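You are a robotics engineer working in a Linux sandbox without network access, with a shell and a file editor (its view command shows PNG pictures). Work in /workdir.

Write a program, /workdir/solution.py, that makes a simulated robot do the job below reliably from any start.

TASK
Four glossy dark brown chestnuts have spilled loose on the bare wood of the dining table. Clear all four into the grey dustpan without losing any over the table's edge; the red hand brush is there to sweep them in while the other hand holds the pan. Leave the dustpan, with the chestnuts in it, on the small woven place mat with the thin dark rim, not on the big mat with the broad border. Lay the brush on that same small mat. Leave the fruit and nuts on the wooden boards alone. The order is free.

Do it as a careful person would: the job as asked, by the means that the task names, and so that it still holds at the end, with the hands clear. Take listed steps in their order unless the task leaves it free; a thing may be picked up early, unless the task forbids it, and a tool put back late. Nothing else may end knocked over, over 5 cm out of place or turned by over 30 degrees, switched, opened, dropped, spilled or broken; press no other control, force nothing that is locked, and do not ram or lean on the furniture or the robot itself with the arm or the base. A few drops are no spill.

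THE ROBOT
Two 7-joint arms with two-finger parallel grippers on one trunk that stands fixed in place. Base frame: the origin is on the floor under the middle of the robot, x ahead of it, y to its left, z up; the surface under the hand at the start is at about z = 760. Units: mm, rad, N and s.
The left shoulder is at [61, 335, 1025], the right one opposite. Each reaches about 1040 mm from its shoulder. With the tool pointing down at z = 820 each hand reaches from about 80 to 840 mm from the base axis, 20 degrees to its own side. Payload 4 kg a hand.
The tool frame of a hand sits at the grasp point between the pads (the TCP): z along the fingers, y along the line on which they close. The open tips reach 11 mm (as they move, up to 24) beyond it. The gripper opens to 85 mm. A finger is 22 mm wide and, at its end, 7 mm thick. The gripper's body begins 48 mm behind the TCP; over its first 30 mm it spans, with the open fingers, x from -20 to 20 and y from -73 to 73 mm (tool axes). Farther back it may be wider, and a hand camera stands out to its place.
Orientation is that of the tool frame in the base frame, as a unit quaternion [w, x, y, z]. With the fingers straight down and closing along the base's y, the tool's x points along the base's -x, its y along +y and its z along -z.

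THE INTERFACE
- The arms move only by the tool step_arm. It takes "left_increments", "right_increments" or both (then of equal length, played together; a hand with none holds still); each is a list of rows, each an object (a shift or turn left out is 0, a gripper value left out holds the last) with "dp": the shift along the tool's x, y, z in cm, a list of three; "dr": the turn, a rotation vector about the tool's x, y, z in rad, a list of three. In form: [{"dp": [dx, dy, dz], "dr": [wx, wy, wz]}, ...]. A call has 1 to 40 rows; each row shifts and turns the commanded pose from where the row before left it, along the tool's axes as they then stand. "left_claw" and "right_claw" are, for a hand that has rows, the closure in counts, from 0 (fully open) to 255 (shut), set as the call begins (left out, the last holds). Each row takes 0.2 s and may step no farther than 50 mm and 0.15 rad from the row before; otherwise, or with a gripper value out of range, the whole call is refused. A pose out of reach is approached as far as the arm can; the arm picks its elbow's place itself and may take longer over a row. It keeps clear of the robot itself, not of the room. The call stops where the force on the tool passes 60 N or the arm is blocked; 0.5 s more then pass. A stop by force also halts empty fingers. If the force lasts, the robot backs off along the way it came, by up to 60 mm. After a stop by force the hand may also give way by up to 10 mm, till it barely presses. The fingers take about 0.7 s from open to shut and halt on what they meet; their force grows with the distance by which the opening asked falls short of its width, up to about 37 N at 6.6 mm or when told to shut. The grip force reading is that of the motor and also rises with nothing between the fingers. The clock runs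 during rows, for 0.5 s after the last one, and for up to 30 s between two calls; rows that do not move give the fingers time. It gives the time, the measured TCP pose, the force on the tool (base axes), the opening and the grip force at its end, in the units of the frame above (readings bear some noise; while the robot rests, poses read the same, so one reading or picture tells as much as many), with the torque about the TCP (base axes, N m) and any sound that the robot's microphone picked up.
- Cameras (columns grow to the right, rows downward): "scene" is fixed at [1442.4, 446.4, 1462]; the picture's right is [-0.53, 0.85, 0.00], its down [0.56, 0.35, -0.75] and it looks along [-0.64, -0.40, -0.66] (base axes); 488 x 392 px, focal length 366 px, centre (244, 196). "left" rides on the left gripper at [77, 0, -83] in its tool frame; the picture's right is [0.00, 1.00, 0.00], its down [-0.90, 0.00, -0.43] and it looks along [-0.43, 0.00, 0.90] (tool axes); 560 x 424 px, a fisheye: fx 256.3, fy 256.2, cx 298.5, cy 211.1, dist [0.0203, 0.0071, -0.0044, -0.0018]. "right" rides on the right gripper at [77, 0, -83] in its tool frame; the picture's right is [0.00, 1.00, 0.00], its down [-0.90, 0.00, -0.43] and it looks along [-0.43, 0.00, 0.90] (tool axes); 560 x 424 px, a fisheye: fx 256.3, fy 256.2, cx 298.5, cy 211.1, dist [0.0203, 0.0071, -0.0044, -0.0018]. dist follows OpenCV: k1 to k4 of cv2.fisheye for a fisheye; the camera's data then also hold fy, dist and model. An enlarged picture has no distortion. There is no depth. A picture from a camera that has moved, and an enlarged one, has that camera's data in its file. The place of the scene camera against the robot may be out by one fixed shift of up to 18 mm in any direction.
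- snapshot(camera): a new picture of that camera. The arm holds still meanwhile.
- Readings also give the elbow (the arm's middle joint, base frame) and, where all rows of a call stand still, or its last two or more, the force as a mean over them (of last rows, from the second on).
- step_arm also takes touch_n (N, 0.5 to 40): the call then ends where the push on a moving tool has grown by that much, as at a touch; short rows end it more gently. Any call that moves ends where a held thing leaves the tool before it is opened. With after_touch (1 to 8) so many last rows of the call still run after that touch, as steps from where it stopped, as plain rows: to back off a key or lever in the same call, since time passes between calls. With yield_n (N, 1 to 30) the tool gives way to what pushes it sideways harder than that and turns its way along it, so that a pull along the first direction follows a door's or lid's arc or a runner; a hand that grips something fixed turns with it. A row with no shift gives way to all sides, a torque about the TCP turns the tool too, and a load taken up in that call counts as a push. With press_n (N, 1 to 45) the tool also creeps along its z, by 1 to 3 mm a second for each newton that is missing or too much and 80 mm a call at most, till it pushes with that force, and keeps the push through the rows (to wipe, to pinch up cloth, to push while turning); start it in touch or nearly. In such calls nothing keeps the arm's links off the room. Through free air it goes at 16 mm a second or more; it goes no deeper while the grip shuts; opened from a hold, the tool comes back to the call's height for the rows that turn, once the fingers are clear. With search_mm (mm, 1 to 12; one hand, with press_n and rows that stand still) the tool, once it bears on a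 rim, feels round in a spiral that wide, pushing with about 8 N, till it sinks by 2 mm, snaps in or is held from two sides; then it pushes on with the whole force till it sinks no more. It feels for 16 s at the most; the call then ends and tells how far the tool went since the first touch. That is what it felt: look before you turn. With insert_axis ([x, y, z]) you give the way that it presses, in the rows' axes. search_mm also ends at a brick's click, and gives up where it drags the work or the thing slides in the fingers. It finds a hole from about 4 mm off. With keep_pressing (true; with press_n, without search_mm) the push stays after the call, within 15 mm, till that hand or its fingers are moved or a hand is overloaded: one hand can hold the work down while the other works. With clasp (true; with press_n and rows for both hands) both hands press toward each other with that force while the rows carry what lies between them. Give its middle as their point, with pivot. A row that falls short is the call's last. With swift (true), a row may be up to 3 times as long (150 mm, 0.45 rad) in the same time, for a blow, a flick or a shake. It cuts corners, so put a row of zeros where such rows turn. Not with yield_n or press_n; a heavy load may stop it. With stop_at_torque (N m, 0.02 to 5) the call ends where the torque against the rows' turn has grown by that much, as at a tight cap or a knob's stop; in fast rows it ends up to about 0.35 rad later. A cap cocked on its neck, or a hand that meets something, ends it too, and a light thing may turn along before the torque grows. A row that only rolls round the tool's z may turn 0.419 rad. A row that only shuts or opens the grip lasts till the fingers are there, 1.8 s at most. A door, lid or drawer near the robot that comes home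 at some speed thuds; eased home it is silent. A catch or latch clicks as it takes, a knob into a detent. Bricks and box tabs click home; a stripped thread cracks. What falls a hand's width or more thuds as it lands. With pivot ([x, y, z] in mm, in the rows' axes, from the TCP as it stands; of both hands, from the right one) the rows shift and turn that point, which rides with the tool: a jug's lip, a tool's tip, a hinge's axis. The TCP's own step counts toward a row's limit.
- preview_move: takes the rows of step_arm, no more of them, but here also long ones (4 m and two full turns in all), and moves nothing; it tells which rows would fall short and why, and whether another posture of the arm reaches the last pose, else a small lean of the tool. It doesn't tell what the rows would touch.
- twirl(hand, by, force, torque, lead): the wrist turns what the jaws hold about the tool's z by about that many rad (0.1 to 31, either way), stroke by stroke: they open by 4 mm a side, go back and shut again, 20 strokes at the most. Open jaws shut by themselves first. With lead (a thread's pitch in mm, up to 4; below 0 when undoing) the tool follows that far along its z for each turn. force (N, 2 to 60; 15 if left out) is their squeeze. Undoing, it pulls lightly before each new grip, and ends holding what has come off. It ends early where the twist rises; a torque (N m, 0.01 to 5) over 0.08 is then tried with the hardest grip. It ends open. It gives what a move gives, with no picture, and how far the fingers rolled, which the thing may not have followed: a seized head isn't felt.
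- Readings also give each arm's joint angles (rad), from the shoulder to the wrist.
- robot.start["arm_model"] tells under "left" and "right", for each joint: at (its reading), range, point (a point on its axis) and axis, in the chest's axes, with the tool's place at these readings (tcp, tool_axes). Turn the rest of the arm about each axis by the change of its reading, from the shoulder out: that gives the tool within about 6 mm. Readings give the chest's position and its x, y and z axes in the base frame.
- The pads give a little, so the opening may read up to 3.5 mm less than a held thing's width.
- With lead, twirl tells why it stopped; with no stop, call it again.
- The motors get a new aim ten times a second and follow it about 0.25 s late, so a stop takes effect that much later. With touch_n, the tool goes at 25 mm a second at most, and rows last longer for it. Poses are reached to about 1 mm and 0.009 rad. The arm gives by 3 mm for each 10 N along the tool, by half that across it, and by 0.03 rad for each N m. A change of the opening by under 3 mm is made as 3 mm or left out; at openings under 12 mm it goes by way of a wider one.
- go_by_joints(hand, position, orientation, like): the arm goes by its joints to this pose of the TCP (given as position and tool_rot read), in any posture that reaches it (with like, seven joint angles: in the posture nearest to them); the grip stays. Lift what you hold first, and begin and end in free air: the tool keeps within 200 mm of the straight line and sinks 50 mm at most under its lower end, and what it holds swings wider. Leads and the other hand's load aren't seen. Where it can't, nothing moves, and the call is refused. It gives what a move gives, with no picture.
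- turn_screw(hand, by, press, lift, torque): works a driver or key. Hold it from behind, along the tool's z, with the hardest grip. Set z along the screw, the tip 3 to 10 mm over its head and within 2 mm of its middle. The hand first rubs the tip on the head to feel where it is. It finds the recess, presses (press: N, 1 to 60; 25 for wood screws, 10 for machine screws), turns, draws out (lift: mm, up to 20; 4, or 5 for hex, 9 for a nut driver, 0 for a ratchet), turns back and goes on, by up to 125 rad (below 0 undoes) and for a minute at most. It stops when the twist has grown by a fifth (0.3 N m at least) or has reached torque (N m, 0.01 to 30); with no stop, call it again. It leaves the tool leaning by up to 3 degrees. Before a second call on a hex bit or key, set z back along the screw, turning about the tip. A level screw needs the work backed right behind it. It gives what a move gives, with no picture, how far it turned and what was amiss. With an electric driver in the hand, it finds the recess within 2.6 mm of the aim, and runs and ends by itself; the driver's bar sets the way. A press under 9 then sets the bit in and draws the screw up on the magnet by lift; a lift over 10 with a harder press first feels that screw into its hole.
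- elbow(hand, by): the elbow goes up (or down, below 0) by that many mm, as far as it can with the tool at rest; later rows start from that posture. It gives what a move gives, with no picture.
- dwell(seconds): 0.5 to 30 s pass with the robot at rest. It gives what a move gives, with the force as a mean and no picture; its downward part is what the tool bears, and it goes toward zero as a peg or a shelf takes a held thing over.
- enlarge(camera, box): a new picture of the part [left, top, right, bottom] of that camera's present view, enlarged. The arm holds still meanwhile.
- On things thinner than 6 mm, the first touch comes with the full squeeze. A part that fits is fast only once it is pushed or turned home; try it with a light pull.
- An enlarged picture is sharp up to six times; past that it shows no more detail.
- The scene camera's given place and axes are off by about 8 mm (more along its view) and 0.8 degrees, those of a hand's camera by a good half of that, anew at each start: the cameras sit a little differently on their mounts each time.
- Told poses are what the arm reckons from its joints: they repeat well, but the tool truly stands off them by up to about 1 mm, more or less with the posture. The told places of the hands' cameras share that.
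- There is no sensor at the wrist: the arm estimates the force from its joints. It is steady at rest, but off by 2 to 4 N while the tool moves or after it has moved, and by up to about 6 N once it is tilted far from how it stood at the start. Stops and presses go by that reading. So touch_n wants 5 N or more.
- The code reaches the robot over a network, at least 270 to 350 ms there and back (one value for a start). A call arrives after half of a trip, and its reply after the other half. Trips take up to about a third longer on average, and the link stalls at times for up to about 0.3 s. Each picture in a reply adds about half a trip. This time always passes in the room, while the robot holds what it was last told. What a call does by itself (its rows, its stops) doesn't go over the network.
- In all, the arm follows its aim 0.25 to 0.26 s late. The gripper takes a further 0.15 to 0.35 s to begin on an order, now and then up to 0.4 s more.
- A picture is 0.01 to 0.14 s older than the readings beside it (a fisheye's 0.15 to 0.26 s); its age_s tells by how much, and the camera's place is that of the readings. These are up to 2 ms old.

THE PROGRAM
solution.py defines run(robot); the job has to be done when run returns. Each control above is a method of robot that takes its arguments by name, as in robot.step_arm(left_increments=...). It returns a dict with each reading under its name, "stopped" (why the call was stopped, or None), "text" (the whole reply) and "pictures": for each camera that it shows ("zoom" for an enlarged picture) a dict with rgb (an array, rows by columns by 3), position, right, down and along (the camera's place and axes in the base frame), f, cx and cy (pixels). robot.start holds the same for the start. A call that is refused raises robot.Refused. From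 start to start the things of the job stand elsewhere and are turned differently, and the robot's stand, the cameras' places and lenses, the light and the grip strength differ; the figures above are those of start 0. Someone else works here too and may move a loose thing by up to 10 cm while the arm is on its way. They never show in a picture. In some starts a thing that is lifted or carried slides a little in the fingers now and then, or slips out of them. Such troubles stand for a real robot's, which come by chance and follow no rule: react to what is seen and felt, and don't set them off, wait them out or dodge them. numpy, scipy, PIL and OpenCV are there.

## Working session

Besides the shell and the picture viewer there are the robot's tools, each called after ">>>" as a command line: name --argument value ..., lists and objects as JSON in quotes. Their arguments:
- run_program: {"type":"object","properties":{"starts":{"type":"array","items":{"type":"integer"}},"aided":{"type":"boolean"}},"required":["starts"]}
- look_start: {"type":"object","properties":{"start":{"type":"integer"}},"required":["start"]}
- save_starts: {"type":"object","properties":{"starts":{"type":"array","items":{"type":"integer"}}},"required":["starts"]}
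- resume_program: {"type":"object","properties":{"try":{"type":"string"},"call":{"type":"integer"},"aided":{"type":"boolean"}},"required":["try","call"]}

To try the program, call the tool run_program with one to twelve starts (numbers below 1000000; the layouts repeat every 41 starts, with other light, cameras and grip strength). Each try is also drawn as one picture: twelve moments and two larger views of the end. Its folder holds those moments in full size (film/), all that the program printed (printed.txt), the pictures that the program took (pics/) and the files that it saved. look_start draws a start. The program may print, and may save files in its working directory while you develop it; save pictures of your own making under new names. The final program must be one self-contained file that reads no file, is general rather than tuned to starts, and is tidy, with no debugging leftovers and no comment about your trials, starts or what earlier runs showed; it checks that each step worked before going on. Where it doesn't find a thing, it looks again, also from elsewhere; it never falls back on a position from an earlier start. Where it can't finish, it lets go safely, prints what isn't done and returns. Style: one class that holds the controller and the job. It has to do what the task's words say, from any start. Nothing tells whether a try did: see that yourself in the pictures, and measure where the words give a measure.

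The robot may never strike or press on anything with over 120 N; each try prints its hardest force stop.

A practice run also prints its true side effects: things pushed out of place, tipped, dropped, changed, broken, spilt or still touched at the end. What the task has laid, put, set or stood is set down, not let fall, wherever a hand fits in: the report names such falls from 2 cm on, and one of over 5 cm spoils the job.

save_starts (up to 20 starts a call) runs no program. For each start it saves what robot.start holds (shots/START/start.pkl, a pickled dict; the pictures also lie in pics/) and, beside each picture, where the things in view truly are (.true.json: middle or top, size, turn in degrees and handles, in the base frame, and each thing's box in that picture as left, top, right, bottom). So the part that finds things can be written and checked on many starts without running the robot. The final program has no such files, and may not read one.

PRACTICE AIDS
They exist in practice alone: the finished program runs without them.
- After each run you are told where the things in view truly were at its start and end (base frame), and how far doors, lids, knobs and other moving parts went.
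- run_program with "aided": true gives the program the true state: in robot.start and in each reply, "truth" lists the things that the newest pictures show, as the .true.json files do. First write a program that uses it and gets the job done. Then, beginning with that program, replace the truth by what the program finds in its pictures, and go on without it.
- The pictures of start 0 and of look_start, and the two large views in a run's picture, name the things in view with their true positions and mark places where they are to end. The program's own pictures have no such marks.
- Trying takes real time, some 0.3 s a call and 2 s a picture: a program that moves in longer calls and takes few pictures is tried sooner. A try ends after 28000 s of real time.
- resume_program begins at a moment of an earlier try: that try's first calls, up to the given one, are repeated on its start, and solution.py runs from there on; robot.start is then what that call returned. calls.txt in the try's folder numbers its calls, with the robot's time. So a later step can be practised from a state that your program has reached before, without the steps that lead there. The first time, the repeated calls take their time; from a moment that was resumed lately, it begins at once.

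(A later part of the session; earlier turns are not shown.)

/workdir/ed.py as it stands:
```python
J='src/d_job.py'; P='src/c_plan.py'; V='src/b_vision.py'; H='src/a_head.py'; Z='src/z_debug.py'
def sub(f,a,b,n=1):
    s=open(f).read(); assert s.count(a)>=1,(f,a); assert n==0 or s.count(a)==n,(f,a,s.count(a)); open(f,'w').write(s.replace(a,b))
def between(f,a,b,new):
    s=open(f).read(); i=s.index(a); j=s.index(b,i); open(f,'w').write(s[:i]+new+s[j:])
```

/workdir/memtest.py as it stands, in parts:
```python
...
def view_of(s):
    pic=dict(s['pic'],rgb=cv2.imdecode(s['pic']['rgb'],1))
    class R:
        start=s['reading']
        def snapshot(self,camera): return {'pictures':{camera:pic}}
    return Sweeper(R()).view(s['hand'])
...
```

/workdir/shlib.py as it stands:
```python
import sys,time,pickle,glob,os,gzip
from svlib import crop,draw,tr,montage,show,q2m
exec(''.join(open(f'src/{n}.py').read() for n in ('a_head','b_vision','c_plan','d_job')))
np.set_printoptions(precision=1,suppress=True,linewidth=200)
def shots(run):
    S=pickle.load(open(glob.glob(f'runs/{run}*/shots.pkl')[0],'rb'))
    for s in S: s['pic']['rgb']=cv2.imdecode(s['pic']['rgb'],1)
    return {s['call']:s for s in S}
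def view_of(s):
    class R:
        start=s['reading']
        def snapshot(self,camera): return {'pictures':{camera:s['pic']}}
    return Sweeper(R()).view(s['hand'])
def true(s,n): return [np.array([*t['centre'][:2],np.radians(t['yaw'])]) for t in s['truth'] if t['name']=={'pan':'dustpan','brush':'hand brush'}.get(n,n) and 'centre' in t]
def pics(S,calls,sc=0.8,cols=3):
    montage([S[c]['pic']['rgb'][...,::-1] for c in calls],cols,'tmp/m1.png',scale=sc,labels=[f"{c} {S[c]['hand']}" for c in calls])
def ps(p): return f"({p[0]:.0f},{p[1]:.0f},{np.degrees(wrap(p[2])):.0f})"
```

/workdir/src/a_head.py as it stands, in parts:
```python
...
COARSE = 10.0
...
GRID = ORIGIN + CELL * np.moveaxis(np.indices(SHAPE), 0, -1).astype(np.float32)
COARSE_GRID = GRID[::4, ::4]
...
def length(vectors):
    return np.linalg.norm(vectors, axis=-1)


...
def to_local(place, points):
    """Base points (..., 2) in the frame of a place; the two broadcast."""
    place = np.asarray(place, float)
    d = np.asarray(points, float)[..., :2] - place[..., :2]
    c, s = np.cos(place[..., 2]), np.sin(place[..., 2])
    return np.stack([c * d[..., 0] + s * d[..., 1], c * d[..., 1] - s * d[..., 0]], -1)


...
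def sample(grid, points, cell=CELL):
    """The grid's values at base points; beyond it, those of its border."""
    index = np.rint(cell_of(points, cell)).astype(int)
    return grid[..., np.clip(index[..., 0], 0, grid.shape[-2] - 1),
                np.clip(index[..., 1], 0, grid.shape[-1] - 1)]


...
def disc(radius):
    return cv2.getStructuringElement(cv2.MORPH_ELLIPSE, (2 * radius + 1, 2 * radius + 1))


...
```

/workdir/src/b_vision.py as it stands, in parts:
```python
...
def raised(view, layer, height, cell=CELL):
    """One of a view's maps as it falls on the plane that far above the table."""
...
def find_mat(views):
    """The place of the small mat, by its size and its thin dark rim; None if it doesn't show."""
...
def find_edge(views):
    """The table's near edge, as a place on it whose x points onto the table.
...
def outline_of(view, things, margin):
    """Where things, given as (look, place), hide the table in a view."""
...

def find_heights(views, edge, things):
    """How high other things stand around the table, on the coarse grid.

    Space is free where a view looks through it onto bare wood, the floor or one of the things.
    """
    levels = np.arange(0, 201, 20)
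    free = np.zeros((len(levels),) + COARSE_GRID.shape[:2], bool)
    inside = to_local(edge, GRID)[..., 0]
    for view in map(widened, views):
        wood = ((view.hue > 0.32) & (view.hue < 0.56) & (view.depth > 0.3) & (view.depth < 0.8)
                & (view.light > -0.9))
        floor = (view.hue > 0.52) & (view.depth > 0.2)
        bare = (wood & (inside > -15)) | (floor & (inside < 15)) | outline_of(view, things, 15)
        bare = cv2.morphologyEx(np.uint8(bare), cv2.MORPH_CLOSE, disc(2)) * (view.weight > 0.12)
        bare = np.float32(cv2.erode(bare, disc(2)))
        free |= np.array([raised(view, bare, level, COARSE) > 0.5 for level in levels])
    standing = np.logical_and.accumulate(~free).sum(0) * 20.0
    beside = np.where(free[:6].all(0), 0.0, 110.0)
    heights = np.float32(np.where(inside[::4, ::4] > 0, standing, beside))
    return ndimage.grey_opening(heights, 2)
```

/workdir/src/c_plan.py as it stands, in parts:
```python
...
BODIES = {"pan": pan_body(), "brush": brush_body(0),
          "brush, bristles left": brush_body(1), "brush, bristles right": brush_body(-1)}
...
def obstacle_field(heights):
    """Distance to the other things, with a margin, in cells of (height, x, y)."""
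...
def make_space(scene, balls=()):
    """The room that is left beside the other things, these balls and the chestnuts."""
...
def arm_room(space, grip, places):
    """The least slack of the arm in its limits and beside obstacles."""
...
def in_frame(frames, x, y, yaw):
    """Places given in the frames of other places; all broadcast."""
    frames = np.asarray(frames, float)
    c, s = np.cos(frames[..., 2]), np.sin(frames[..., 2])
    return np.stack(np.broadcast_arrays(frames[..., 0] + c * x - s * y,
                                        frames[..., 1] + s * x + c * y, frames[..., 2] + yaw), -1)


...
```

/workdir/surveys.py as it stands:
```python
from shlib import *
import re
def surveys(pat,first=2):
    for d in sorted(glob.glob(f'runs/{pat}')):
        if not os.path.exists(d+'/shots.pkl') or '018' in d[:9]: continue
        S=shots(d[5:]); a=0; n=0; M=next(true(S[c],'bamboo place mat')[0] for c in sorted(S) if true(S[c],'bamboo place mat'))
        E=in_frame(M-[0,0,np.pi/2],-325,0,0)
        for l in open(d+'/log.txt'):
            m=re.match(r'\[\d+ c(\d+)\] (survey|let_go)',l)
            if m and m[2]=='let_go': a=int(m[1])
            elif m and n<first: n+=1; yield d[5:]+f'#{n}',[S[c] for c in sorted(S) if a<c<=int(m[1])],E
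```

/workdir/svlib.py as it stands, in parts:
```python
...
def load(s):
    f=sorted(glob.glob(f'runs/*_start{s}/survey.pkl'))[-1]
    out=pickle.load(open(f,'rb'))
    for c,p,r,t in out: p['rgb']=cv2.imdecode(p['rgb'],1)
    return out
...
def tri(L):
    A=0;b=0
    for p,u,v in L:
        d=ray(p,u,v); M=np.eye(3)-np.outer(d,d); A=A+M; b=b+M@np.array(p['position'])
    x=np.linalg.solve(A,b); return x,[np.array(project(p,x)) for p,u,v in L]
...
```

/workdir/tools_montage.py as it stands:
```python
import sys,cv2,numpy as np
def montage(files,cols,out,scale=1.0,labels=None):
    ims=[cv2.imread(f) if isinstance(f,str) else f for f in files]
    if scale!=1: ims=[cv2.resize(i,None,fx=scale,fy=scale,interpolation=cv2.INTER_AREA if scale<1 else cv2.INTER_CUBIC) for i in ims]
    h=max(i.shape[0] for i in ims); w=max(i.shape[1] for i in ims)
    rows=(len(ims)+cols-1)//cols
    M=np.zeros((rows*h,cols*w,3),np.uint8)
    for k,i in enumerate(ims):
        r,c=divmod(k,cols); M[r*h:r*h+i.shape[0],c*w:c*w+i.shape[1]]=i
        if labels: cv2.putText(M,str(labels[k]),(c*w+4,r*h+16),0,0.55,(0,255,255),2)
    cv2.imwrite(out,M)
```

View /workdir/tmp/m1.png

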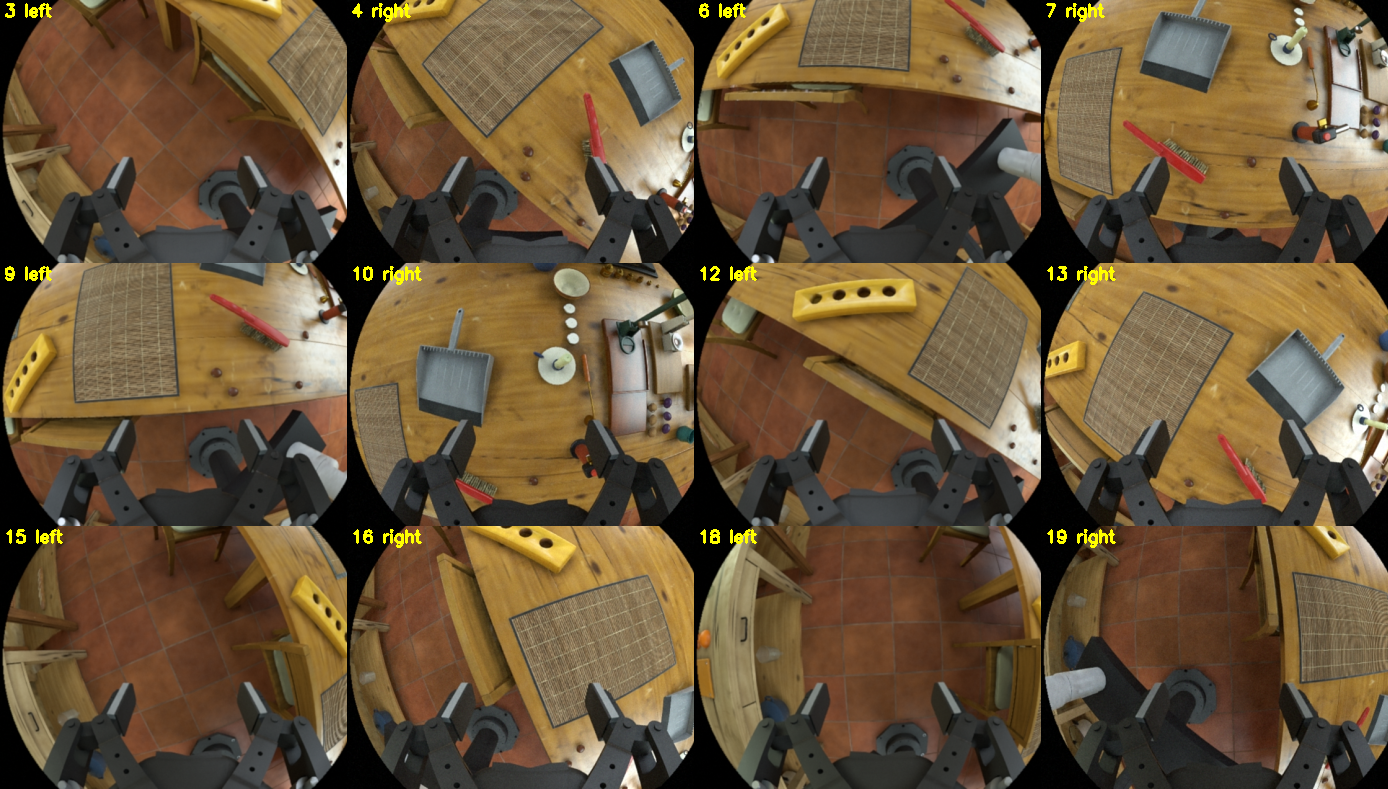

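```bash
cd /workdir; cp src/b_vision.py tmp/b_old.py; cat > tmp/x.py <<'EOF'
from ed import *
s=open(V).read(); i=s.index('def find_heights(')
open(V,'w').write(s[:i]+'''def find_heights(views, edge, things):
    """How high other things stand on the table and beside it, on the coarse grid.

    Space is free where a view looks through it onto the bare table, the floor or one of the
    things. Wood that shows beyond the edge is a chair, which may pass for the table elsewhere.
    """
    levels = np.arange(0, 201, 20)
    inside = to_local(edge, GRID)[..., 0]
    free, chair, no_chair = np.zeros((3, len(levels)) + COARSE_GRID.shape[:2], bool)

    def rays_onto(view, mask, shrink):
        mask = cv2.morphologyEx(np.uint8(mask), cv2.MORPH_CLOSE, disc(2)) * (view.weight > 0.12)
        mask = np.float32(cv2.erode(mask, disc(shrink)))
        return np.array([raised(view, mask, level, COARSE) > 0.5 for level in levels])

    for view in map(widened, views):
        warm = (view.hue > 0.32) & (view.hue < 0.56) & (view.depth > 0.3)
        wood = warm & (view.depth < 0.8) & (view.light > -0.9)
        floor = (view.hue > 0.52) & (view.depth > 0.2)
        free |= rays_onto(view, (wood & (inside > -15)) | (floor & (inside < 15))
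                          | outline_of(view, things, 15), 2)
        chair |= rays_onto(view, warm & ~floor & (inside < -15), 1)
        no_chair |= rays_onto(view, (floor | ~warm) & (inside < 0), 2)
    standing = np.logical_and.accumulate(~free).sum(0) * 20.0
    beside = np.logical_and.accumulate(~free | (chair & ~no_chair)).sum(0) * 20.0
    heights = np.float32(np.where(inside[::4, ::4] > 0, standing, beside))
    return ndimage.grey_opening(heights, 2)
''')
EOF
python3 - < tmp/x.py
cat > tmp/hs.py <<'EOF'
from surveys import *
old={}; exec(open('src/a_head.py').read()+open('tmp/b_old.py').read(),old)
ims=[];labs=[]
def draw_h(Hh,E,M):
    # table frame picture
    u,v=np.meshgrid(np.arange(-800,800,5.),np.arange(200,-300,-5.))
    P=in_frame(E,v,-u-250,0)[...,:2]
    h=sample(Hh,P,COARSE); im=cv2.applyColorMap(np.uint8(np.clip(h*1.15,0,255)),cv2.COLORMAP_JET); im[h==0]=255
    im[np.abs(v)<3]=0; im[length(P)<60]=(0,128,0); im[length(P)>1100]//=2
    return im
for name,S,E in surveys(sys.argv[1],1):
    views=[view_of(s) for s in S]; e=find_edge(views)
    st=None
    things=[(n,next(true(s,t)[0] for s in S if true(s,t))) for n,t in (('pan','pan'),('brush','brush'))]
    mat=find_mat(views); things.append(('mat',mat))
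    ims+=[np.vstack([draw_h(old['find_heights'](views,e,things),E,mat),draw_h(find_heights(views,e,things),E,mat)])]; labs.append(name[9:])
montage(ims,4,'tmp/m1.png',scale=1.15,labels=labs)
EOF
time python3 - '01[59]*' < tmp/hs.py
```

```text
real	0m49.188s
user	0m47.419s
sys	0m1.804s
```

View /workdir/tmp/m1.png

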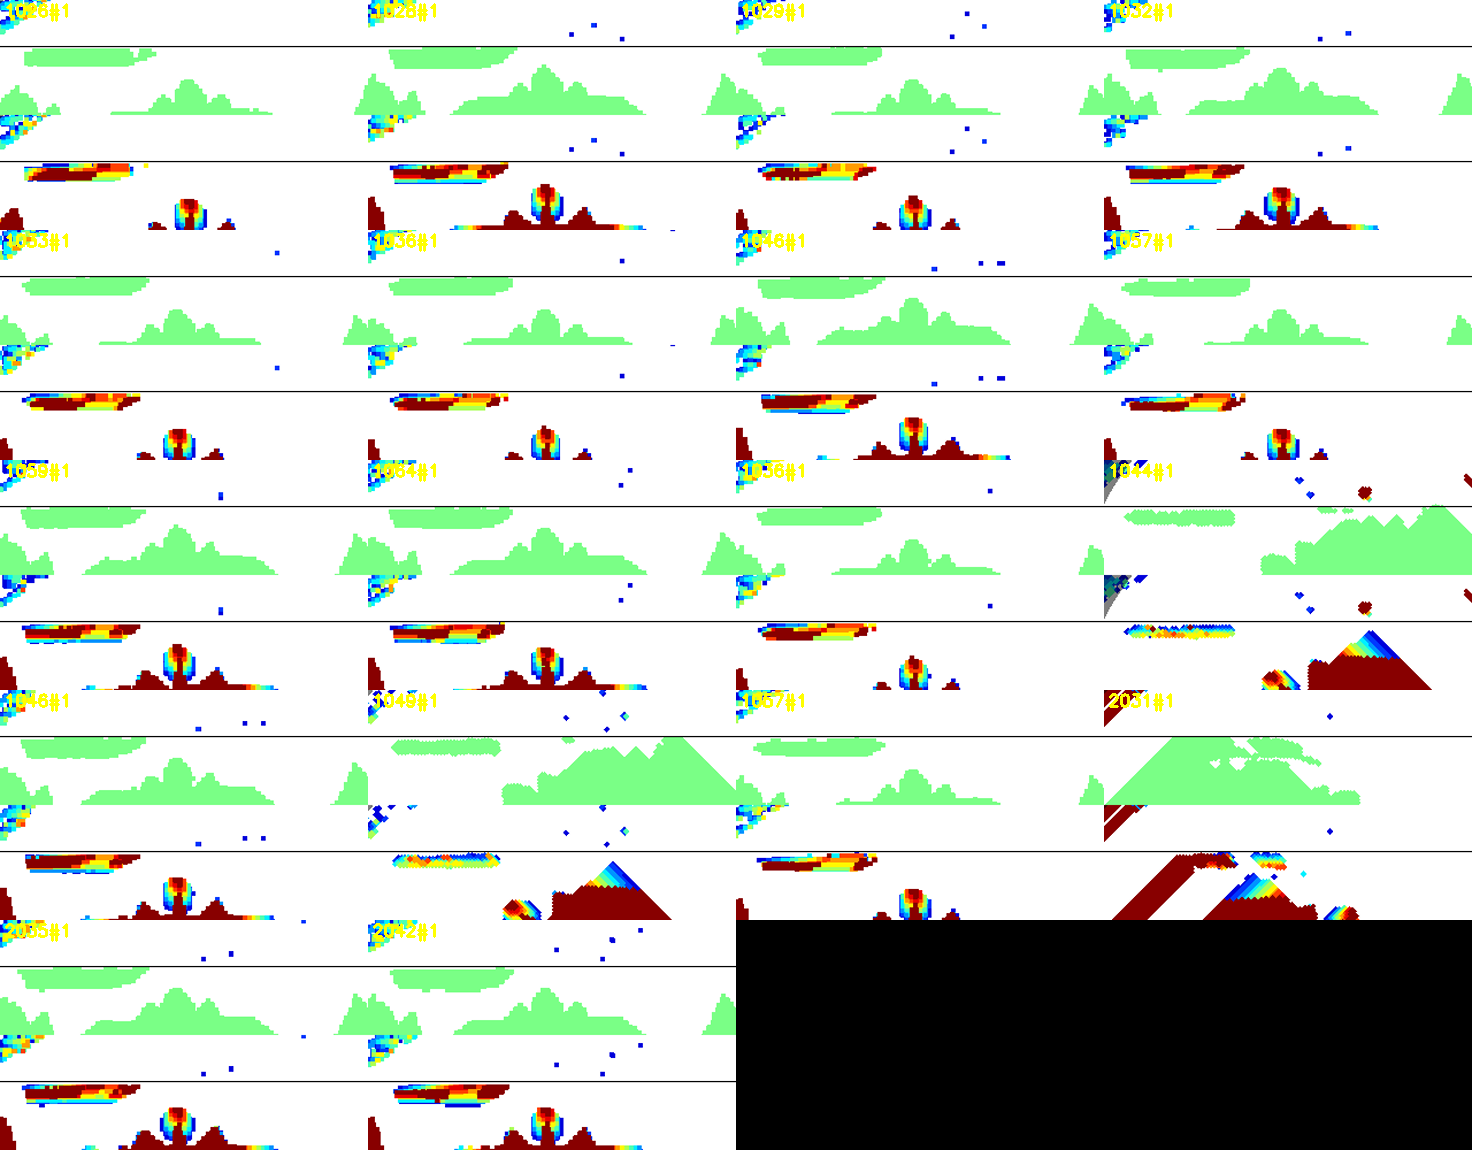

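```bash
cd /workdir; grep -n -B3 -A1 "STOP\|EXC" runs/019_start1044/log.txt | cut -c1-230 | head -90; cat > tmp/x.py <<'EOF'
from surveys import *
for name,S,E in surveys('019_start1044',1):
    D={s['call']:s for s in S}
    montage([cv2.resize(D[c]['pic']['rgb'][...,::-1],None,fx=1.25,fy=1.25) for c in (6,12,16,19)],2,'tmp/m1.png',scale=1,labels=['6','12','16','19'])
EOF
python3 - < tmp/x.py
```

```text
4-   plan_sweep #0  22s
5-[49 c24] follow b.p.Pb
6-[49 c24] take brush:r(-45, 0)+0.3(546,-510,-165)
7:[81 c28] EXC in glance RuntimeError("a chestnut isn't where it was") | pan(788,-798,121) brush(537,-520,-165) nuts (435,-322) (512,-330) (275,-495) load 
8-[81 c28] let_go 
--
16-[178 c65] lower ok sag 2.1
17-[188 c68] take pan:l(-85, 0)+0.75(675,-81,-103)
18-[198 c72] glance ok  (518,-325) (442,-315) (275,-495) (360,-678) load  Epan(-0,1,0.2 z795 t0) Enuts 4 6 17 13
19:[202 c74] EXC in take RuntimeError("the left hand didn't get there: stopped in row 5 (left hand): the force on the tool changed by as much as was asked; the commanded pose now lies on the row's line, as far along as the tool go
20-[202 c74] let_go 
--
24-[250 c100] follow Pb
25-[262 c101] take pan:l(-85, 0)+0.75(677,-79,-101)
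26-[270 c105] glance ok  (518,-328) (445,-315) (275,-495) (360,-678) load  Epan(-1,4,1.0 z795 t0) Enuts 2 8 17 13
27:[276 c107] EXC in take RuntimeError("the left hand didn't get there: stopped in row 6 (left hand): the force on the tool changed by as much as was asked; the commanded pose now lies on the row's line, as far along as the tool g
28-[276 c107] let_go 
--
32-[323 c133] follow P.Pb
33-[334 c134] take pan:l(-85, 0)+0.35(678,-79,-101)
34-[344 c138] glance ok  (445,-315) (518,-328) (275,-495) (360,-678) load  Epan(-4,1,-0.3 z795 t0) Enuts 8 2 17 13
35:[349 c140] EXC in take RuntimeError("the left hand didn't get there: stopped in row 9 (left hand): the force on the tool changed by as much as was asked; the commanded pose now lies on the row's line, as far along as the tool g
36-[349 c140] let_go 
--
52-[499 c199] carry brush (575,-450,-90)(575,-375,-90)(575,-300,-45) j[ 0.1  0.6 -0.3  1.9  0.8  0.7 -1.7]
53-[505 c202] lower ok sag 2.3
54-[515 c205] take brush:l(-45, 0)+0.3(576,-297,-45)
55:[524 c209] EXC in glance RuntimeError("the brush isn't where it was") | pan(753,-129,-90) brush(576,-297,-45) nuts (435,-322) (512,-330) (358,-685) (632,-42) load 
56-[524 c209] let_go 
57-[557 c229] look_at [ 230. -810.]
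58-[567 c232] look_at [ 110. -480.]
59:[602 c250] EXC in survey RuntimeError("can't find the brush") | pan(753,-129,-90) brush(576,-297,-45) nuts (435,-322) (512,-330) (358,-685) (632,-42) load 
60-[602 c250] let_go 
61-[636 c269] look_at [ 200. -760.]
62:[675 c288] EXC in survey RuntimeError("can't find the brush") | pan(753,-129,-90) brush(576,-297,-45) nuts (435,-322) (512,-330) (358,-685) (632,-42) load 
63-[675 c288] let_go 
64-[710 c307] look_at [ 190. -750.]
65:[751 c326] EXC in survey RuntimeError("can't find the brush") | pan(753,-129,-90) brush(576,-297,-45) nuts (435,-322) (512,-330) (358,-685) (632,-42) load 
66-[751 c326] let_go 
67-[786 c345] look_at [ 190. -750.]
68:[827 c364] EXC in survey RuntimeError("can't find the brush") | pan(753,-129,-90) brush(576,-297,-45) nuts (435,-322) (512,-330) (358,-685) (632,-42) load 
69-[827 c364] let_go 
```

View /workdir/tmp/m1.png

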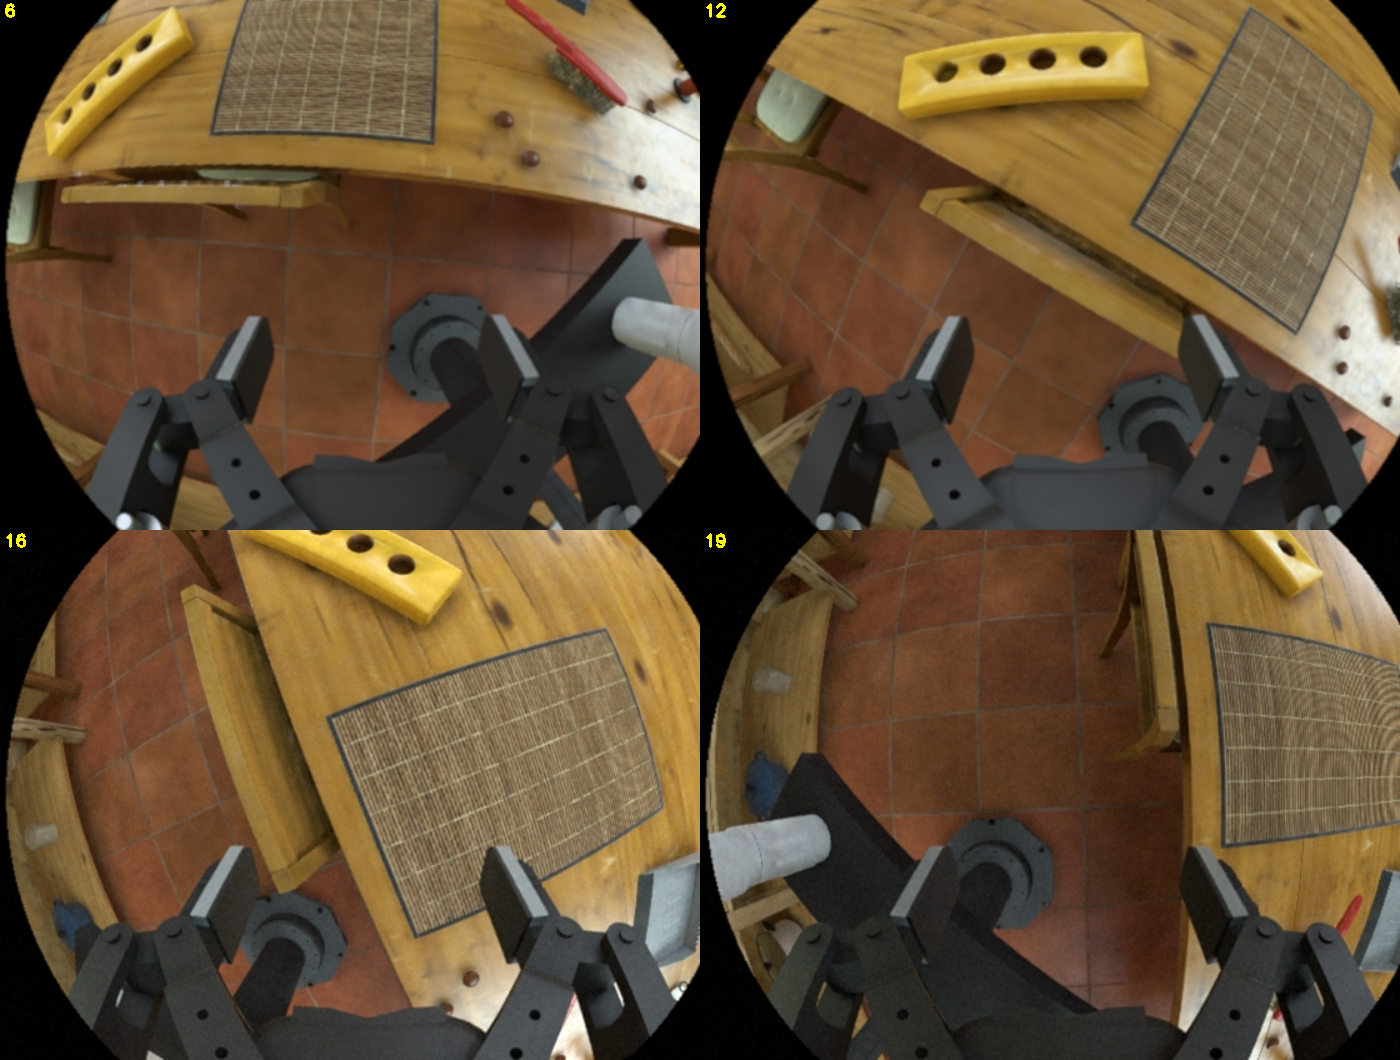

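```bash
cd /workdir; cat > tmp/x.py <<'EOF'
from surveys import *
from svlib import tri
for name,S,E in surveys('019_start1044',1):
    D={s['call']:s['pic'] for s in S}
    q=lambda c,u,v:(D[c],(u%700)/1.25,(v%530)/1.25)
    for L in ([q(6,62,195),q(12,922,198),q(16,184,592)],[q(6,315,196),q(16,283,885),q(19,1166,716)]):
        x,pp=tri(L); print(x,to_local(E,x),np.array(pp)*1.25)
    views=[view_of(s) for s in S]; e=find_edge(views)
    things=[(n,next(true(s,t)[0] for s in S if true(s,t))) for n,t in (('pan','pan'),('brush','brush'))]
    mat=find_mat(views); things.append(('mat',mat))
    old={}; exec(open('src/a_head.py').read()+open('tmp/b_old.py').read(),old)
    Hh=old['find_heights'](views,e,things)
    sc=SimpleNamespace(field=obstacle_field(Hh),edge=e,mat=mat,nuts=np.zeros((0,2)),refused=[]); sp=make_space(sc)
    for g in BODIES['pan'].grips:
        if g.hand=='left' and g.work: print(g.tilt,arm_room(sp,g,np.array([[677,-79,np.radians(-101)]])))
P=pickle.load(gzip.open('runs/019_start1044/plans.pkl.gz'))
for p in P[:5]: print(p[0],ps(p[1].edge))
EOF
python3 - < tmp/x.py; grep -E "^(73|74|106|107|139|140) " runs/019_start1044/moves.txt | cut -c1-200;  grep -n -A1 "EXC" runs/019_start1049/log.txt | cut -c1-200
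```

```text
[901.4 313.  866. ] [-68.6 428.1] [[ 59.1 195.8]
 [221.3 200.5]
 [188.4  62.9]]
[592.5   4.3 858. ] [-68.7  -8.6] [[297.1 200.2]
 [288.8 358. ]
 [467.6 198.1]]
0.75 [-40.]
0.35 [-31.]
plan_sweep (361,-309,-41)
plan_sweep (361,-309,-41)
plan_sweep (362,-307,-40)
plan_sweep (362,-307,-40)
plan_sweep (359,-307,-41)
73 200.0 r4.6 left 4  [691.5, -3.2, 861.5] F [-0.6, 1.0, 2.9] [0.09, -0.07, -0.06] 62.4 
74 201.9 r4.7 left 12 8 [691.7, -3.0, 848.8] F [-0.9, 0.9, 3.7] [0.21, -0.01, -0.02] 62.4 stopped in row 5 (left hand): the force on the too
106 273.5 r5.7 left 4  [692.4, -0.9, 863.7] F [-1.1, 1.3, 3.8] [0.2, -0.22, 0.03] 62.4 
107 275.6 r5.2 left 13 8 [692.9, -1.0, 848.5] F [-2.5, 0.9, 3.7] [0.34, -0.13, 0.0] 62.4 stopped in row 6 (left hand): the force on the too
139 346.0 r3.8 left 4  [692.7, 1.0, 862.4] F [0.4, 0.4, 2.8] [-0.1, 0.01, -0.01] 62.4 
140 348.6 r5.3 left 13 8 [693.0, 1.1, 838.5] F [-0.9, 0.5, 2.8] [-0.02, -0.11, -0.15] 62.4 stopped in row 9 (left hand): the force on the too
18:[163 c59] EXC in follow RuntimeError('the pan has slid in the fingers or stands on something') | pan(651,-349,-90) brush(401,-776,75) nuts (485,-475) (398,-572) (428,-385) (240,-572) (535,-170) (65
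19-[163 c59] let_go 
--
38:[321 c124] EXC in follow RuntimeError('the pan has slid in the fingers or stands on something') | pan(610,-120,-93) brush(398,-768,74) nuts (418,-380) (470,-478) (405,-560) (270,-550) (608,-165) lo
39-[321 c124] let_go 
--
64:[481 c200] EXC in follow RuntimeError('the pan has slid in the fingers or stands on something') | pan(643,-356,-90) brush(582,-636,0) nuts (612,-582) (418,-378) (470,-475) (248,-582) (643,-401) loa
65-[481 c200] let_go 
--
77:[580 c249] EXC in follow RuntimeError('the pan has slid in the fingers or stands on something') | pan(639,-346,-90) brush(573,-633,0) nuts (608,-572) (470,-478) (415,-380) (242,-562) (639,-391) loa
78-[580 c249] let_go 
--
80:[585 c252] EXC in carry RuntimeError('the pan slipped out of the fingers') | pan(738,-317,-72) brush(573,-633,0) nuts (608,-572) (470,-478) (415,-380) (242,-562) (639,-391) load 
81-[615 c272] look_at [ 200. -820.]
```

```bash
cd /workdir; python3 - <<'EOF'
s=open('src/b_vision.py').read(); o=open('tmp/b_old.py').read()
open('src/b_vision.py','w').write(s[:s.index('def find_heights(')]+o[o.index('def find_heights('):])
EOF
grep -E "^(5[4-9]|6[0-4]|12[0-9]|19[5-9]|20[0-5]) " runs/019_start1049/moves.txt | cut -c1-150; sed -n 10,24p runs/019_start1049/log.txt | cut -c1-200; sed -n 57,60p runs/019_start1049/calls.txt | cut -c1-400
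```

```text
54 147.6 r4.7 right 3  [765.0, -794.7, 804.9] F [-0.1, -3.3, -2.8] [0.28, -0.3, 0.09] 3.3 
55 156.2 r26.2 right 38  [529.6, -369.1, 824.7] F [1.0, -0.3, -2.5] [0.14, 0.51, 0.04] 3.3 
56 157.4 r4.1 right 2  [528.8, -369.1, 825.4] F [0.8, -1.5, -2.7] [0.48, 0.67, -0.08] 3.3 
57 160.3 r8.7 right 20 6 [530.0, -368.8, 809.7] F [-0.8, -2.3, 0.2] [0.09, 0.04, 0.08] 3.0 stopped in row 10 (right hand): the force on the t
58 161.8 r4.9 right 12 6 [529.5, -369.0, 809.6] F [-0.5, -2.1, 1.0] [0.03, 0.06, 0.11] 3.0 stopped in row 3 (right hand): the force on the to
59 163.3 r6.2 right 12 6 [529.5, -369.2, 809.5] F [-1.0, -3.1, 0.7] [0.28, 0.09, -0.07] 3.0 stopped in row 3 (right hand): the force on the to
61 165.8 r6.5 right 5  [529.6, -368.6, 838.0] F [-2.0, -2.2, -1.9] [0.22, 0.31, -0.39] 3.3 
62 169.1 r10.2 right 12  [603.9, -520.6, 839.0] F [-2.2, -1.1, -1.4] [0.13, 0.31, -0.23] 3.3 
63 170.5 r4.0 right 3  [603.7, -520.9, 839.5] F [-0.9, -0.4, -1.8] [0.13, 0.4, -0.1] 3.3 
64 175.1 r14.1 right 27 6 [604.1, -521.1, 808.1] F [-0.3, -0.4, 1.8] [-0.12, 0.27, -0.17] 3.0 stopped in row 19 (right hand): the force on the t
120 314.7 r11.0 left 10  [602.5, -21.4, 841.2] F [7.9, -13.0, 1.5] [0.46, 0.04, -0.58] 21.8 
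121 316.2 r5.2 left 3  [602.9, -21.0, 840.1] F [6.7, -11.5, -2.5] [0.08, -0.35, -0.35] 21.8 
122 317.8 r4.8 left 23 6 [607.2, -25.8, 844.0] F [8.3, -11.8, -1.3] [0.07, 0.03, -0.46] 21.8 stopped in row 4 (left hand): the force on the too
123 319.4 r4.1 left 25 6 [611.1, -31.1, 848.5] F [8.6, -10.0, -1.9] [-0.1, 0.01, -0.52] 21.8 stopped in row 4 (left hand): the force on the too
124 321.2 r5.5 left 28 6 [614.6, -35.5, 851.2] F [9.4, -11.6, 0.2] [0.12, 0.13, -0.49] 21.8 stopped in row 5 (left hand): the force on the too
126 323.7 r7.7 left 5  [610.1, -33.0, 876.3] F [-0.4, -6.1, -1.8] [-0.1, -0.16, 0.38] 21.8 
127 326.9 r8.1 left 12  [673.2, -188.6, 878.3] F [0.7, -0.4, -2.5] [0.07, 0.0, -0.03] 21.8 
128 328.1 r2.8 left 2  [673.2, -188.2, 878.8] F [0.3, -0.7, -2.4] [0.02, -0.11, -0.24] 21.8 
129 336.8 r19.7 left 40 6 [674.0, -189.5, 807.3] F [-0.5, -0.7, 0.3] [-0.06, -0.25, 0.07] 21.8 stopped in row 39 (left hand): the force on the to
195 472.5 r6.0 left 5  [672.3, -194.5, 835.8] F [1.9, -1.5, -3.0] [0.08, 0.04, -0.12] 21.8 
196 474.7 r5.8 left 7  [641.5, -272.0, 837.2] F [1.0, -0.3, 0.8] [-0.43, 0.23, -0.03] 21.8 
197 475.9 r4.0 left 2  [642.3, -270.9, 837.5] F [-1.2, 1.1, 1.2] [-0.75, -0.05, 0.21] 21.8 
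198 477.8 r5.5 left 21 6 [642.8, -271.2, 837.5] F [-1.0, 1.2, 0.1] [-0.55, -0.09, 0.06] 21.8 stopped in row 5 (left hand): the force on the too
199 479.4 r5.1 left 21 6 [642.3, -270.8, 837.5] F [-0.9, 0.7, -0.6] [-0.58, -0.17, 0.27] 21.8 stopped in row 4 (left hand): the force on the too
200 481.3 r4.9 left 21 6 [642.8, -271.1, 837.5] F [-1.6, 1.0, -0.2] [-0.49, -0.2, 0.29] 21.8 stopped in row 5 (left hand): the force on the too
201 483.7 r6.9 right 5  [537.5, -635.9, 822.9] F [-0.6, -2.1, 0.5] [0.35, -0.08, 0.14] 62.5 
202 485.9 r5.9 right 7  [537.2, -635.9, 1020.2] F [-1.4, -3.2, 0.8] [0.35, -0.08, 0.08] 62.5 
204 488.5 r5.7 left 5  [643.0, -271.6, 866.7] F [-0.5, -1.9, -0.9] [-0.1, -0.22, 0.1] 21.8 
205 492.1 r10.3 left 13  [756.8, -226.7, 844.7] F [0.0, -1.5, -2.0] [-0.19, -0.03, 0.17] 21.8 
[106 c37] glance ok  (485,-475) (398,-572) (428,-385) (240,-572) (535,-170) load  Ebrush(-2,-1,0.1 z799 t0) Enuts 12 15 12 2 243
[114 c40] carry brush (525,-600,75)(400,-775,75) j[-1.1  1.   0.1  0.9 -0.3  1.4  2.5]
[118 c42] lower ok sag 0.2
[123 c44] take pan:r(20, -121)-0.75(676,-889,125)
[137 c48] glance ok  (485,-475) (398,-572) (428,-385) (240,-572) (535,-170) load  Epan(13,-3,0.7 z792 t0) Enuts 12 15 12 2 243
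[145 c52] glance ok  (485,-475) (398,-572) (428,-385) (240,-572) (535,-170) load  Epan(13,-0,-0.2 z792 t0) Enuts 12 15 12 2 243
[156 c55] carry pan (675,-375,-90)(650,-350,-90) j[-1.1  1.5 -1.5  1.5  0.8  1.3  1.3]
[163 c59] lower WRONG sag 12.5
[163 c59] EXC in follow RuntimeError('the pan has slid in the fingers or stands on something') | pan(651,-349,-90) brush(401,-776,75) nuts (485,-475) (398,-572) (428,-385) (240,-572) (535,-170) (650,-
[163 c59] let_go 
[169 c62] carry pan (725,-500,-90) j[-0.9  1.5 -1.5  0.8  0.8  1.7  1.7]
[175 c64] lower ok sag 11.1
[210 c85] look_at [ 240. -660.]
[219 c88] survey pan(721,-464,-90) brush(398,-768,74) nuts (382,-578) (418,-380) (470,-478) (242,-565) load  mat(803,-342,135) edge(365,-300,-39)
[219 c88] follow p.Pb
57 160.3 s step_arm
58 161.8 s step_arm
59 163.3 s step_arm
60 164.0 s preview_move
```

```bash
cd /workdir; grep -h "lower" runs/019*/log.txt | awk '{print $4,$6}' | sort | uniq -c | sort -k2,2 -k3,3n | awk '{printf "%s:%s(%s) ",$2,$3,$1}'; echo; python3 - <<'EOF'
import glob,re
# touch-guarded calls: how many stopped in row 1 or 2
import collections
C=collections.Counter()
for f in glob.glob('runs/019*/moves.txt'):
    for l in open(f):
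        p=l.split()
        if p[5] in('6','8','15'):
            m=re.search(r'stopped in row (\d+)',l); C[p[5], min(int(m[1]),4) if m else 0]+=1
print(sorted(C.items()))
EOF
```

```text
WRONG:12.5(2) WRONG:30.5(1) WRONG:32.5(1) WRONG:34.1(1) WRONG:44.2(1) ok:-2.0(3) ok:-1.7(1) ok:-0.9(1) ok:-0.7(1) ok:-0.6(2) ok:-0.5(2) ok:-0.4(2) ok:-0.2(3) ok:-0.1(1) ok:0.0(3) ok:0.1(3) ok:0.2(7) ok:0.3(4) ok:0.4(7) ok:0.5(6) ok:0.6(1) ok:0.7(2) ok:0.8(3) ok:0.9(5) ok:1.1(1) ok:1.2(1) ok:1.3(3) ok:1.4(3) ok:1.5(2) ok:1.6(1) ok:1.7(5) ok:1.8(2) ok:2.1(3) ok:2.2(2) ok:2.3(2) ok:2.6(1) ok:2.7(2) ok:2.9(3) ok:3.0(2) ok:3.2(1) ok:3.4(1) ok:4.3(1) ok:4.4(1) ok:4.5(1) ok:4.7(1) ok:5.8(1) ok:6.7(1) ok:11.1(1) ok:12.7(1) ok:31.2(1) ok:33.9(1) 
[(('15', 0), 57), (('6', 3), 6), (('6', 4), 133), (('8', 0), 57), (('8', 4), 3)]
```

```bash
cd /workdir; sed -n 56,84p runs/019_start1049/log.txt | cut -c1-210; ls runs/019_start1049 runs/019_start1049/film; cat kin.py | head -40;  grep -E "^(24[3-9]|25[0-2]) " runs/019_start1049/moves.txt | cut -c1-150;
```

```text
[456 c186] carry brush (559,-665,90) j[-0.8  1.2 -0.2  0.7 -0.   1.5  2.3]
[456 c186] stroke sag 0.0
[456 c188] glance ok  (612,-582) (418,-378) (470,-475) (248,-582) load  Epan(-1,1,0.2 z795 t0) Ebrush(-2,0,0.2 z810 t0) Enuts 9 5 3 15
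[456 c188] follow bP
[466 c191] carry brush (525,-700,90)(525,-750,60)(582,-636,0) j[-0.6  0.7  0.1  1.7 -0.4  0.6  1. ]
[470 c193] lower ok sag 0.7
[475 c196] carry pan (642,-356,-90) j[ 0.5  1.3 -0.5  0.6 -0.2  0.9  1.2]
[481 c200] lower WRONG sag 30.5
[481 c200] EXC in follow RuntimeError('the pan has slid in the fingers or stands on something') | pan(643,-356,-90) brush(582,-636,0) nuts (612,-582) (418,-378) (470,-475) (248,-582) (643,-401) load 
[481 c200] let_go 
[492 c205] carry pan (800,-300,-60) j[ 0.5  1.2 -0.3  0.6 -0.2  0.6  0.7]
[496 c207] lower ok sag 31.2
[529 c228] look_at [ 200. -820.]
[538 c231] look_at [ 120. -480.]
[541 c233] survey pan(782,-285,-62) brush(573,-633,0) nuts (608,-572) (470,-478) (415,-380) (242,-562) load  mat(804,-341,135) edge(342,-344,-45)
[541 c233] follow Pb
[550 c234] take pan:l(-85, 0)+0.75(782,-285,-62)
[559 c238] glance ok  (608,-572) (470,-478) (415,-380) (242,-562) load  Epan(-3,-1,0.3 z795 t0) Enuts 6 3 2 10
[568 c242] glance ok  (608,-572) (470,-478) (415,-380) (242,-562) load  Epan(-3,0,0.5 z795 t0) Enuts 6 3 2 10
[573 c245] carry pan (638,-346,-90) j[ 0.4  1.3 -0.6  0.7 -0.1  0.8  1.1]
[580 c249] lower WRONG sag 32.5
[580 c249] EXC in follow RuntimeError('the pan has slid in the fingers or stands on something') | pan(639,-346,-90) brush(573,-633,0) nuts (608,-572) (470,-478) (415,-380) (242,-562) (639,-391) load 
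[580 c249] let_go 
   c252 STOP stopped in row 8 (left hand): the held thing left the tool; the commanded pose is now the measured one
[585 c252] EXC in carry RuntimeError('the pan slipped out of the fingers') | pan(738,-317,-72) brush(573,-633,0) nuts (608,-572) (470,-478) (415,-380) (242,-562) (639,-391) load 
[615 c272] look_at [ 200. -820.]
[625 c275] look_at [ 140. -640.]
[628 c277] survey pan(701,-313,-79) brush(575,-633,1) nuts (608,-572) (418,-380) (470,-475) (242,-565) load  mat(804,-342,135) edge(342,-344,-45)
[628 c277] follow Pb
runs/019_start1049:
calls.txt
film
film.png
log.txt
moves.txt
pics
plans.pkl.gz
printed.txt
shots.pkl
solution.py

runs/019_start1049/film:
00_0s.png
01_41s.png
02_99s.png
03_156s.png
04_240s.png
05_298s.png
06_422s.png
07_529s.png
08_724s.png
09_996s.png
10_1122s.png
11_1259s.png
class Kin:
    def __init__(s,start,h):
        m=start['arm_model'][h]; C=np.array(start['chest axes'],float).T; c=np.array(start['chest position'],float)
        s.q0=np.array(m['at']); s.lim=np.array(m['range']); s.pt=np.array(m['point'])@C.T+c; s.ax=np.array(m['axis'])@C.T
        s.ax/=np.linalg.norm(s.ax,axis=1)[:,None]
        s.tcp=C@np.array(m['tcp'])+c; s.R0=C@np.array(m['tool_axes']).T
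    def fk(s,q):
        R=np.eye(3); t=np.zeros(3); P=[];A=[]
        for i in range(7):
            P.append(R@s.pt[i]+t); A.append(R@s.ax[i])
            Ri=rv(s.ax[i]*(q[i]-s.q0[i])); t=t+R@(s.pt[i]-Ri@s.pt[i]); R=R@Ri
        return R@s.tcp+t,R@s.R0,np.array(P),np.array(A)
    def ik(s,p,R,q):
        q=np.array(q,float)
        for it in range(60):
            p1,R1,P,A=s.fk(q)
            e=np.r_[(p-p1)/300,Rot.from_matrix(R@R1.T).as_rotvec(),-q[2]*0.3]
            J=np.zeros((7,7)); J[:3]=np.cross(A,p1-P).T/300; J[3:6]=A.T; J[6,2]=0.3
            if np.linalg.norm(e)<1e-3: break
            d=np.linalg.solve(J.T@J+0.003*np.eye(7),J.T@e); q+=d*min(1,0.4/np.abs(d).max())
        return q,np.linalg.norm(e)
244 569.6 r3.5 left 2  [745.6, -209.5, 813.3] F [-0.2, 1.2, -3.9] [-0.45, -0.24, -0.06] 21.8 
245 573.0 r10.0 left 12  [638.1, -261.8, 839.3] F [2.1, -1.1, 3.0] [0.03, 0.3, -0.14] 22.6 
246 574.5 r4.2 left 3  [638.9, -261.3, 839.6] F [1.5, -2.0, 3.5] [-0.16, -0.24, 0.09] 22.6 
247 576.1 r4.3 left 22 6 [638.9, -261.1, 839.5] F [0.1, -1.3, 1.7] [0.02, -0.01, 0.09] 22.6 stopped in row 4 (left hand): the force on the too
248 577.9 r4.6 left 22 6 [639.1, -261.7, 839.5] F [1.2, -2.2, 1.8] [0.17, -0.02, -0.04] 22.6 stopped in row 5 (left hand): the force on the too
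249 579.6 r4.4 left 22 6 [638.9, -261.3, 839.5] F [0.4, -1.0, 1.1] [-0.08, -0.11, 0.07] 22.6 stopped in row 5 (left hand): the force on the too
251 582.7 r7.2 left 5  [638.3, -262.4, 867.9] F [-0.2, -2.3, -2.6] [-0.28, -0.06, 0.09] 21.8 
252 585.0 r6.0 left 13  [710.8, -236.6, 868.9] F [-1.7, -1.2, -0.1] [-0.26, -0.34, 0.42] 0.0 stopped in row 8 (left hand): the held thing left 
```

```bash
cd /workdir; cat > tmp/x.py <<'EOF'
from shlib import *
S=shots('019_start1049'); print([c for c in S if 180<c<300])
pics(S,[187,188,238,242,255,256] if 187 in S and 255 in S else [c for c in S if 180<c<300][:6],0.8)
for c in S:
    if 180<c<260: print(c,[(t['name'],t.get('centre'),t.get('yaw'),t.get('tilt')) for t in S[c]['truth'] if t['name'] in('dustpan',)])
print({(t['name'],str(t.get('centre'))) for c in S if c<30 for t in S[c]['truth']})
EOF
python3 - < tmp/x.py; grep -E "^(19[2-6]|24[0-6]) " runs/019_start1049/moves.txt | cut -c1-150;
```

```text
[187, 188, 212, 213, 215, 216, 218, 219, 221, 222, 224, 225, 227, 228, 231, 233, 238, 242, 256, 257, 259, 260, 262, 263, 265, 266, 268, 269, 271, 272, 275, 277, 282, 286, 290, 294]
187 [('dustpan', None, -90.0, None), ('dustpan', [672.0, -281.0, 795.0], -90.0, 0)]
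188 [('dustpan', None, -90.0, None), ('dustpan', [672.0, -281.0, 795.0], -90.0, 0)]
212 [('dustpan', None, -62.0, None), ('dustpan', [789.0, -287.0, 795.0], -62.0, 0)]
213 [('dustpan', None, -62.0, None), ('dustpan', [789.0, -287.0, 795.0], -62.0, 0)]
215 [('dustpan', None, -62.0, None), ('dustpan', [789.0, -287.0, 795.0], -62.0, 0)]
216 [('dustpan', None, -62.0, None), ('dustpan', [789.0, -287.0, 795.0], -62.0, 0)]
218 [('dustpan', None, -62.0, None), ('dustpan', [789.0, -287.0, 795.0], -62.0, 0)]
219 [('dustpan', None, -62.0, None), ('dustpan', [789.0, -287.0, 795.0], -62.0, 0)]
221 [('dustpan', None, -62.0, None), ('dustpan', [789.0, -287.0, 795.0], -62.0, 0)]
222 [('dustpan', None, -62.0, None), ('dustpan', [789.0, -287.0, 795.0], -62.0, 0)]
224 [('dustpan', None, -62.0, None), ('dustpan', [789.0, -287.0, 795.0], -62.0, 0)]
225 [('dustpan', None, -62.0, None), ('dustpan', [789.0, -287.0, 795.0], -62.0, 0)]
227 [('dustpan', None, -62.0, None), ('dustpan', [789.0, -287.0, 795.0], -62.0, 0)]
228 [('dustpan', None, -62.0, None), ('dustpan', [789.0, -287.0, 795.0], -62.0, 0)]
231 [('dustpan', None, -62.0, None), ('dustpan', [789.0, -287.0, 795.0], -62.0, 0)]
233 [('dustpan', None, -62.0, None), ('dustpan', [789.0, -287.0, 795.0], -62.0, 0)]
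238 [('dustpan', None, -62.0, None), ('dustpan', [789.0, -287.0, 795.0], -62.0, 0)]
242 [('dustpan', None, -62.0, None), ('dustpan', [788.0, -288.0, 795.0], -62.0, 0)]
256 [('dustpan', None, -80.0, None), ('dustpan', [705.0, -317.0, 795.0], -80.0, 0)]
257 [('dustpan', None, -80.0, None), ('dustpan', [705.0, -317.0, 795.0], -80.0, 0)]
259 [('dustpan', None, -80.0, None), ('dustpan', [705.0, -317.0, 795.0], -80.0, 0)]
{('chestnut', '[416.0, -382.0, 769.0]'), ('chestnut', '[238.0, -571.0, 769.0]'), ('bamboo place mat', '[806.0, -339.0, 762.0]'), ('enamel chamberstick', '[482.0, -1068.0, 782.0]'), ('dustpan', '[683.0, -892.0, 792.0]'), ('hand brush', '[575.0, -452.0, 799.0]'), ('tealight block', '[1023.0, 87.0, 785.0]'), ('torch gas valve', '[265.0, -945.0, 887.0]'), ("cook's torch", '[231.0, -954.0, 832.0]'), ('candle', '[470.0, -1071.0, 837.0]'), ('chestnut', '[473.0, -476.0, 769.0]'), ('candle snuffer', '[351.0, -1079.0, 781.0]'), ('torch spark button', '[244.0, -926.0, 908.0]'), ('dustpan', 'None'), ('chestnut', '[384.0, -578.0, 770.0]')}
192 467.4 r3.3 right 2  [536.7, -635.9, 833.9] F [-2.0, -1.7, -0.7] [0.24, 0.04, 0.1] 21.8 
193 470.2 r7.6 right 12 6 [537.2, -636.3, 822.7] F [-1.2, -2.5, 0.8] [0.26, 0.07, 0.05] 21.8 stopped in row 10 (right hand): the force on the t
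195 472.5 r6.0 left 5  [672.3, -194.5, 835.8] F [1.9, -1.5, -3.0] [0.08, 0.04, -0.12] 21.8 
196 474.7 r5.8 left 7  [641.5, -272.0, 837.2] F [1.0, -0.3, 0.8] [-0.43, 0.23, -0.03] 21.8 
240 564.9 r5.6 left 12 8 [746.3, -209.9, 807.5] F [-0.2, -0.4, 1.1] [-0.18, -0.14, 0.28] 61.4 
241 567.5 r6.5 left 5  [746.2, -210.2, 808.6] F [0.3, -0.9, 0.3] [-0.48, 0.0, 0.18] 21.8 
244 569.6 r3.5 left 2  [745.6, -209.5, 813.3] F [-0.2, 1.2, -3.9] [-0.45, -0.24, -0.06] 21.8 
245 573.0 r10.0 left 12  [638.1, -261.8, 839.3] F [2.1, -1.1, 3.0] [0.03, 0.3, -0.14] 22.6 
246 574.5 r4.2 left 3  [638.9, -261.3, 839.6] F [1.5, -2.0, 3.5] [-0.16, -0.24, 0.09] 22.6 
```

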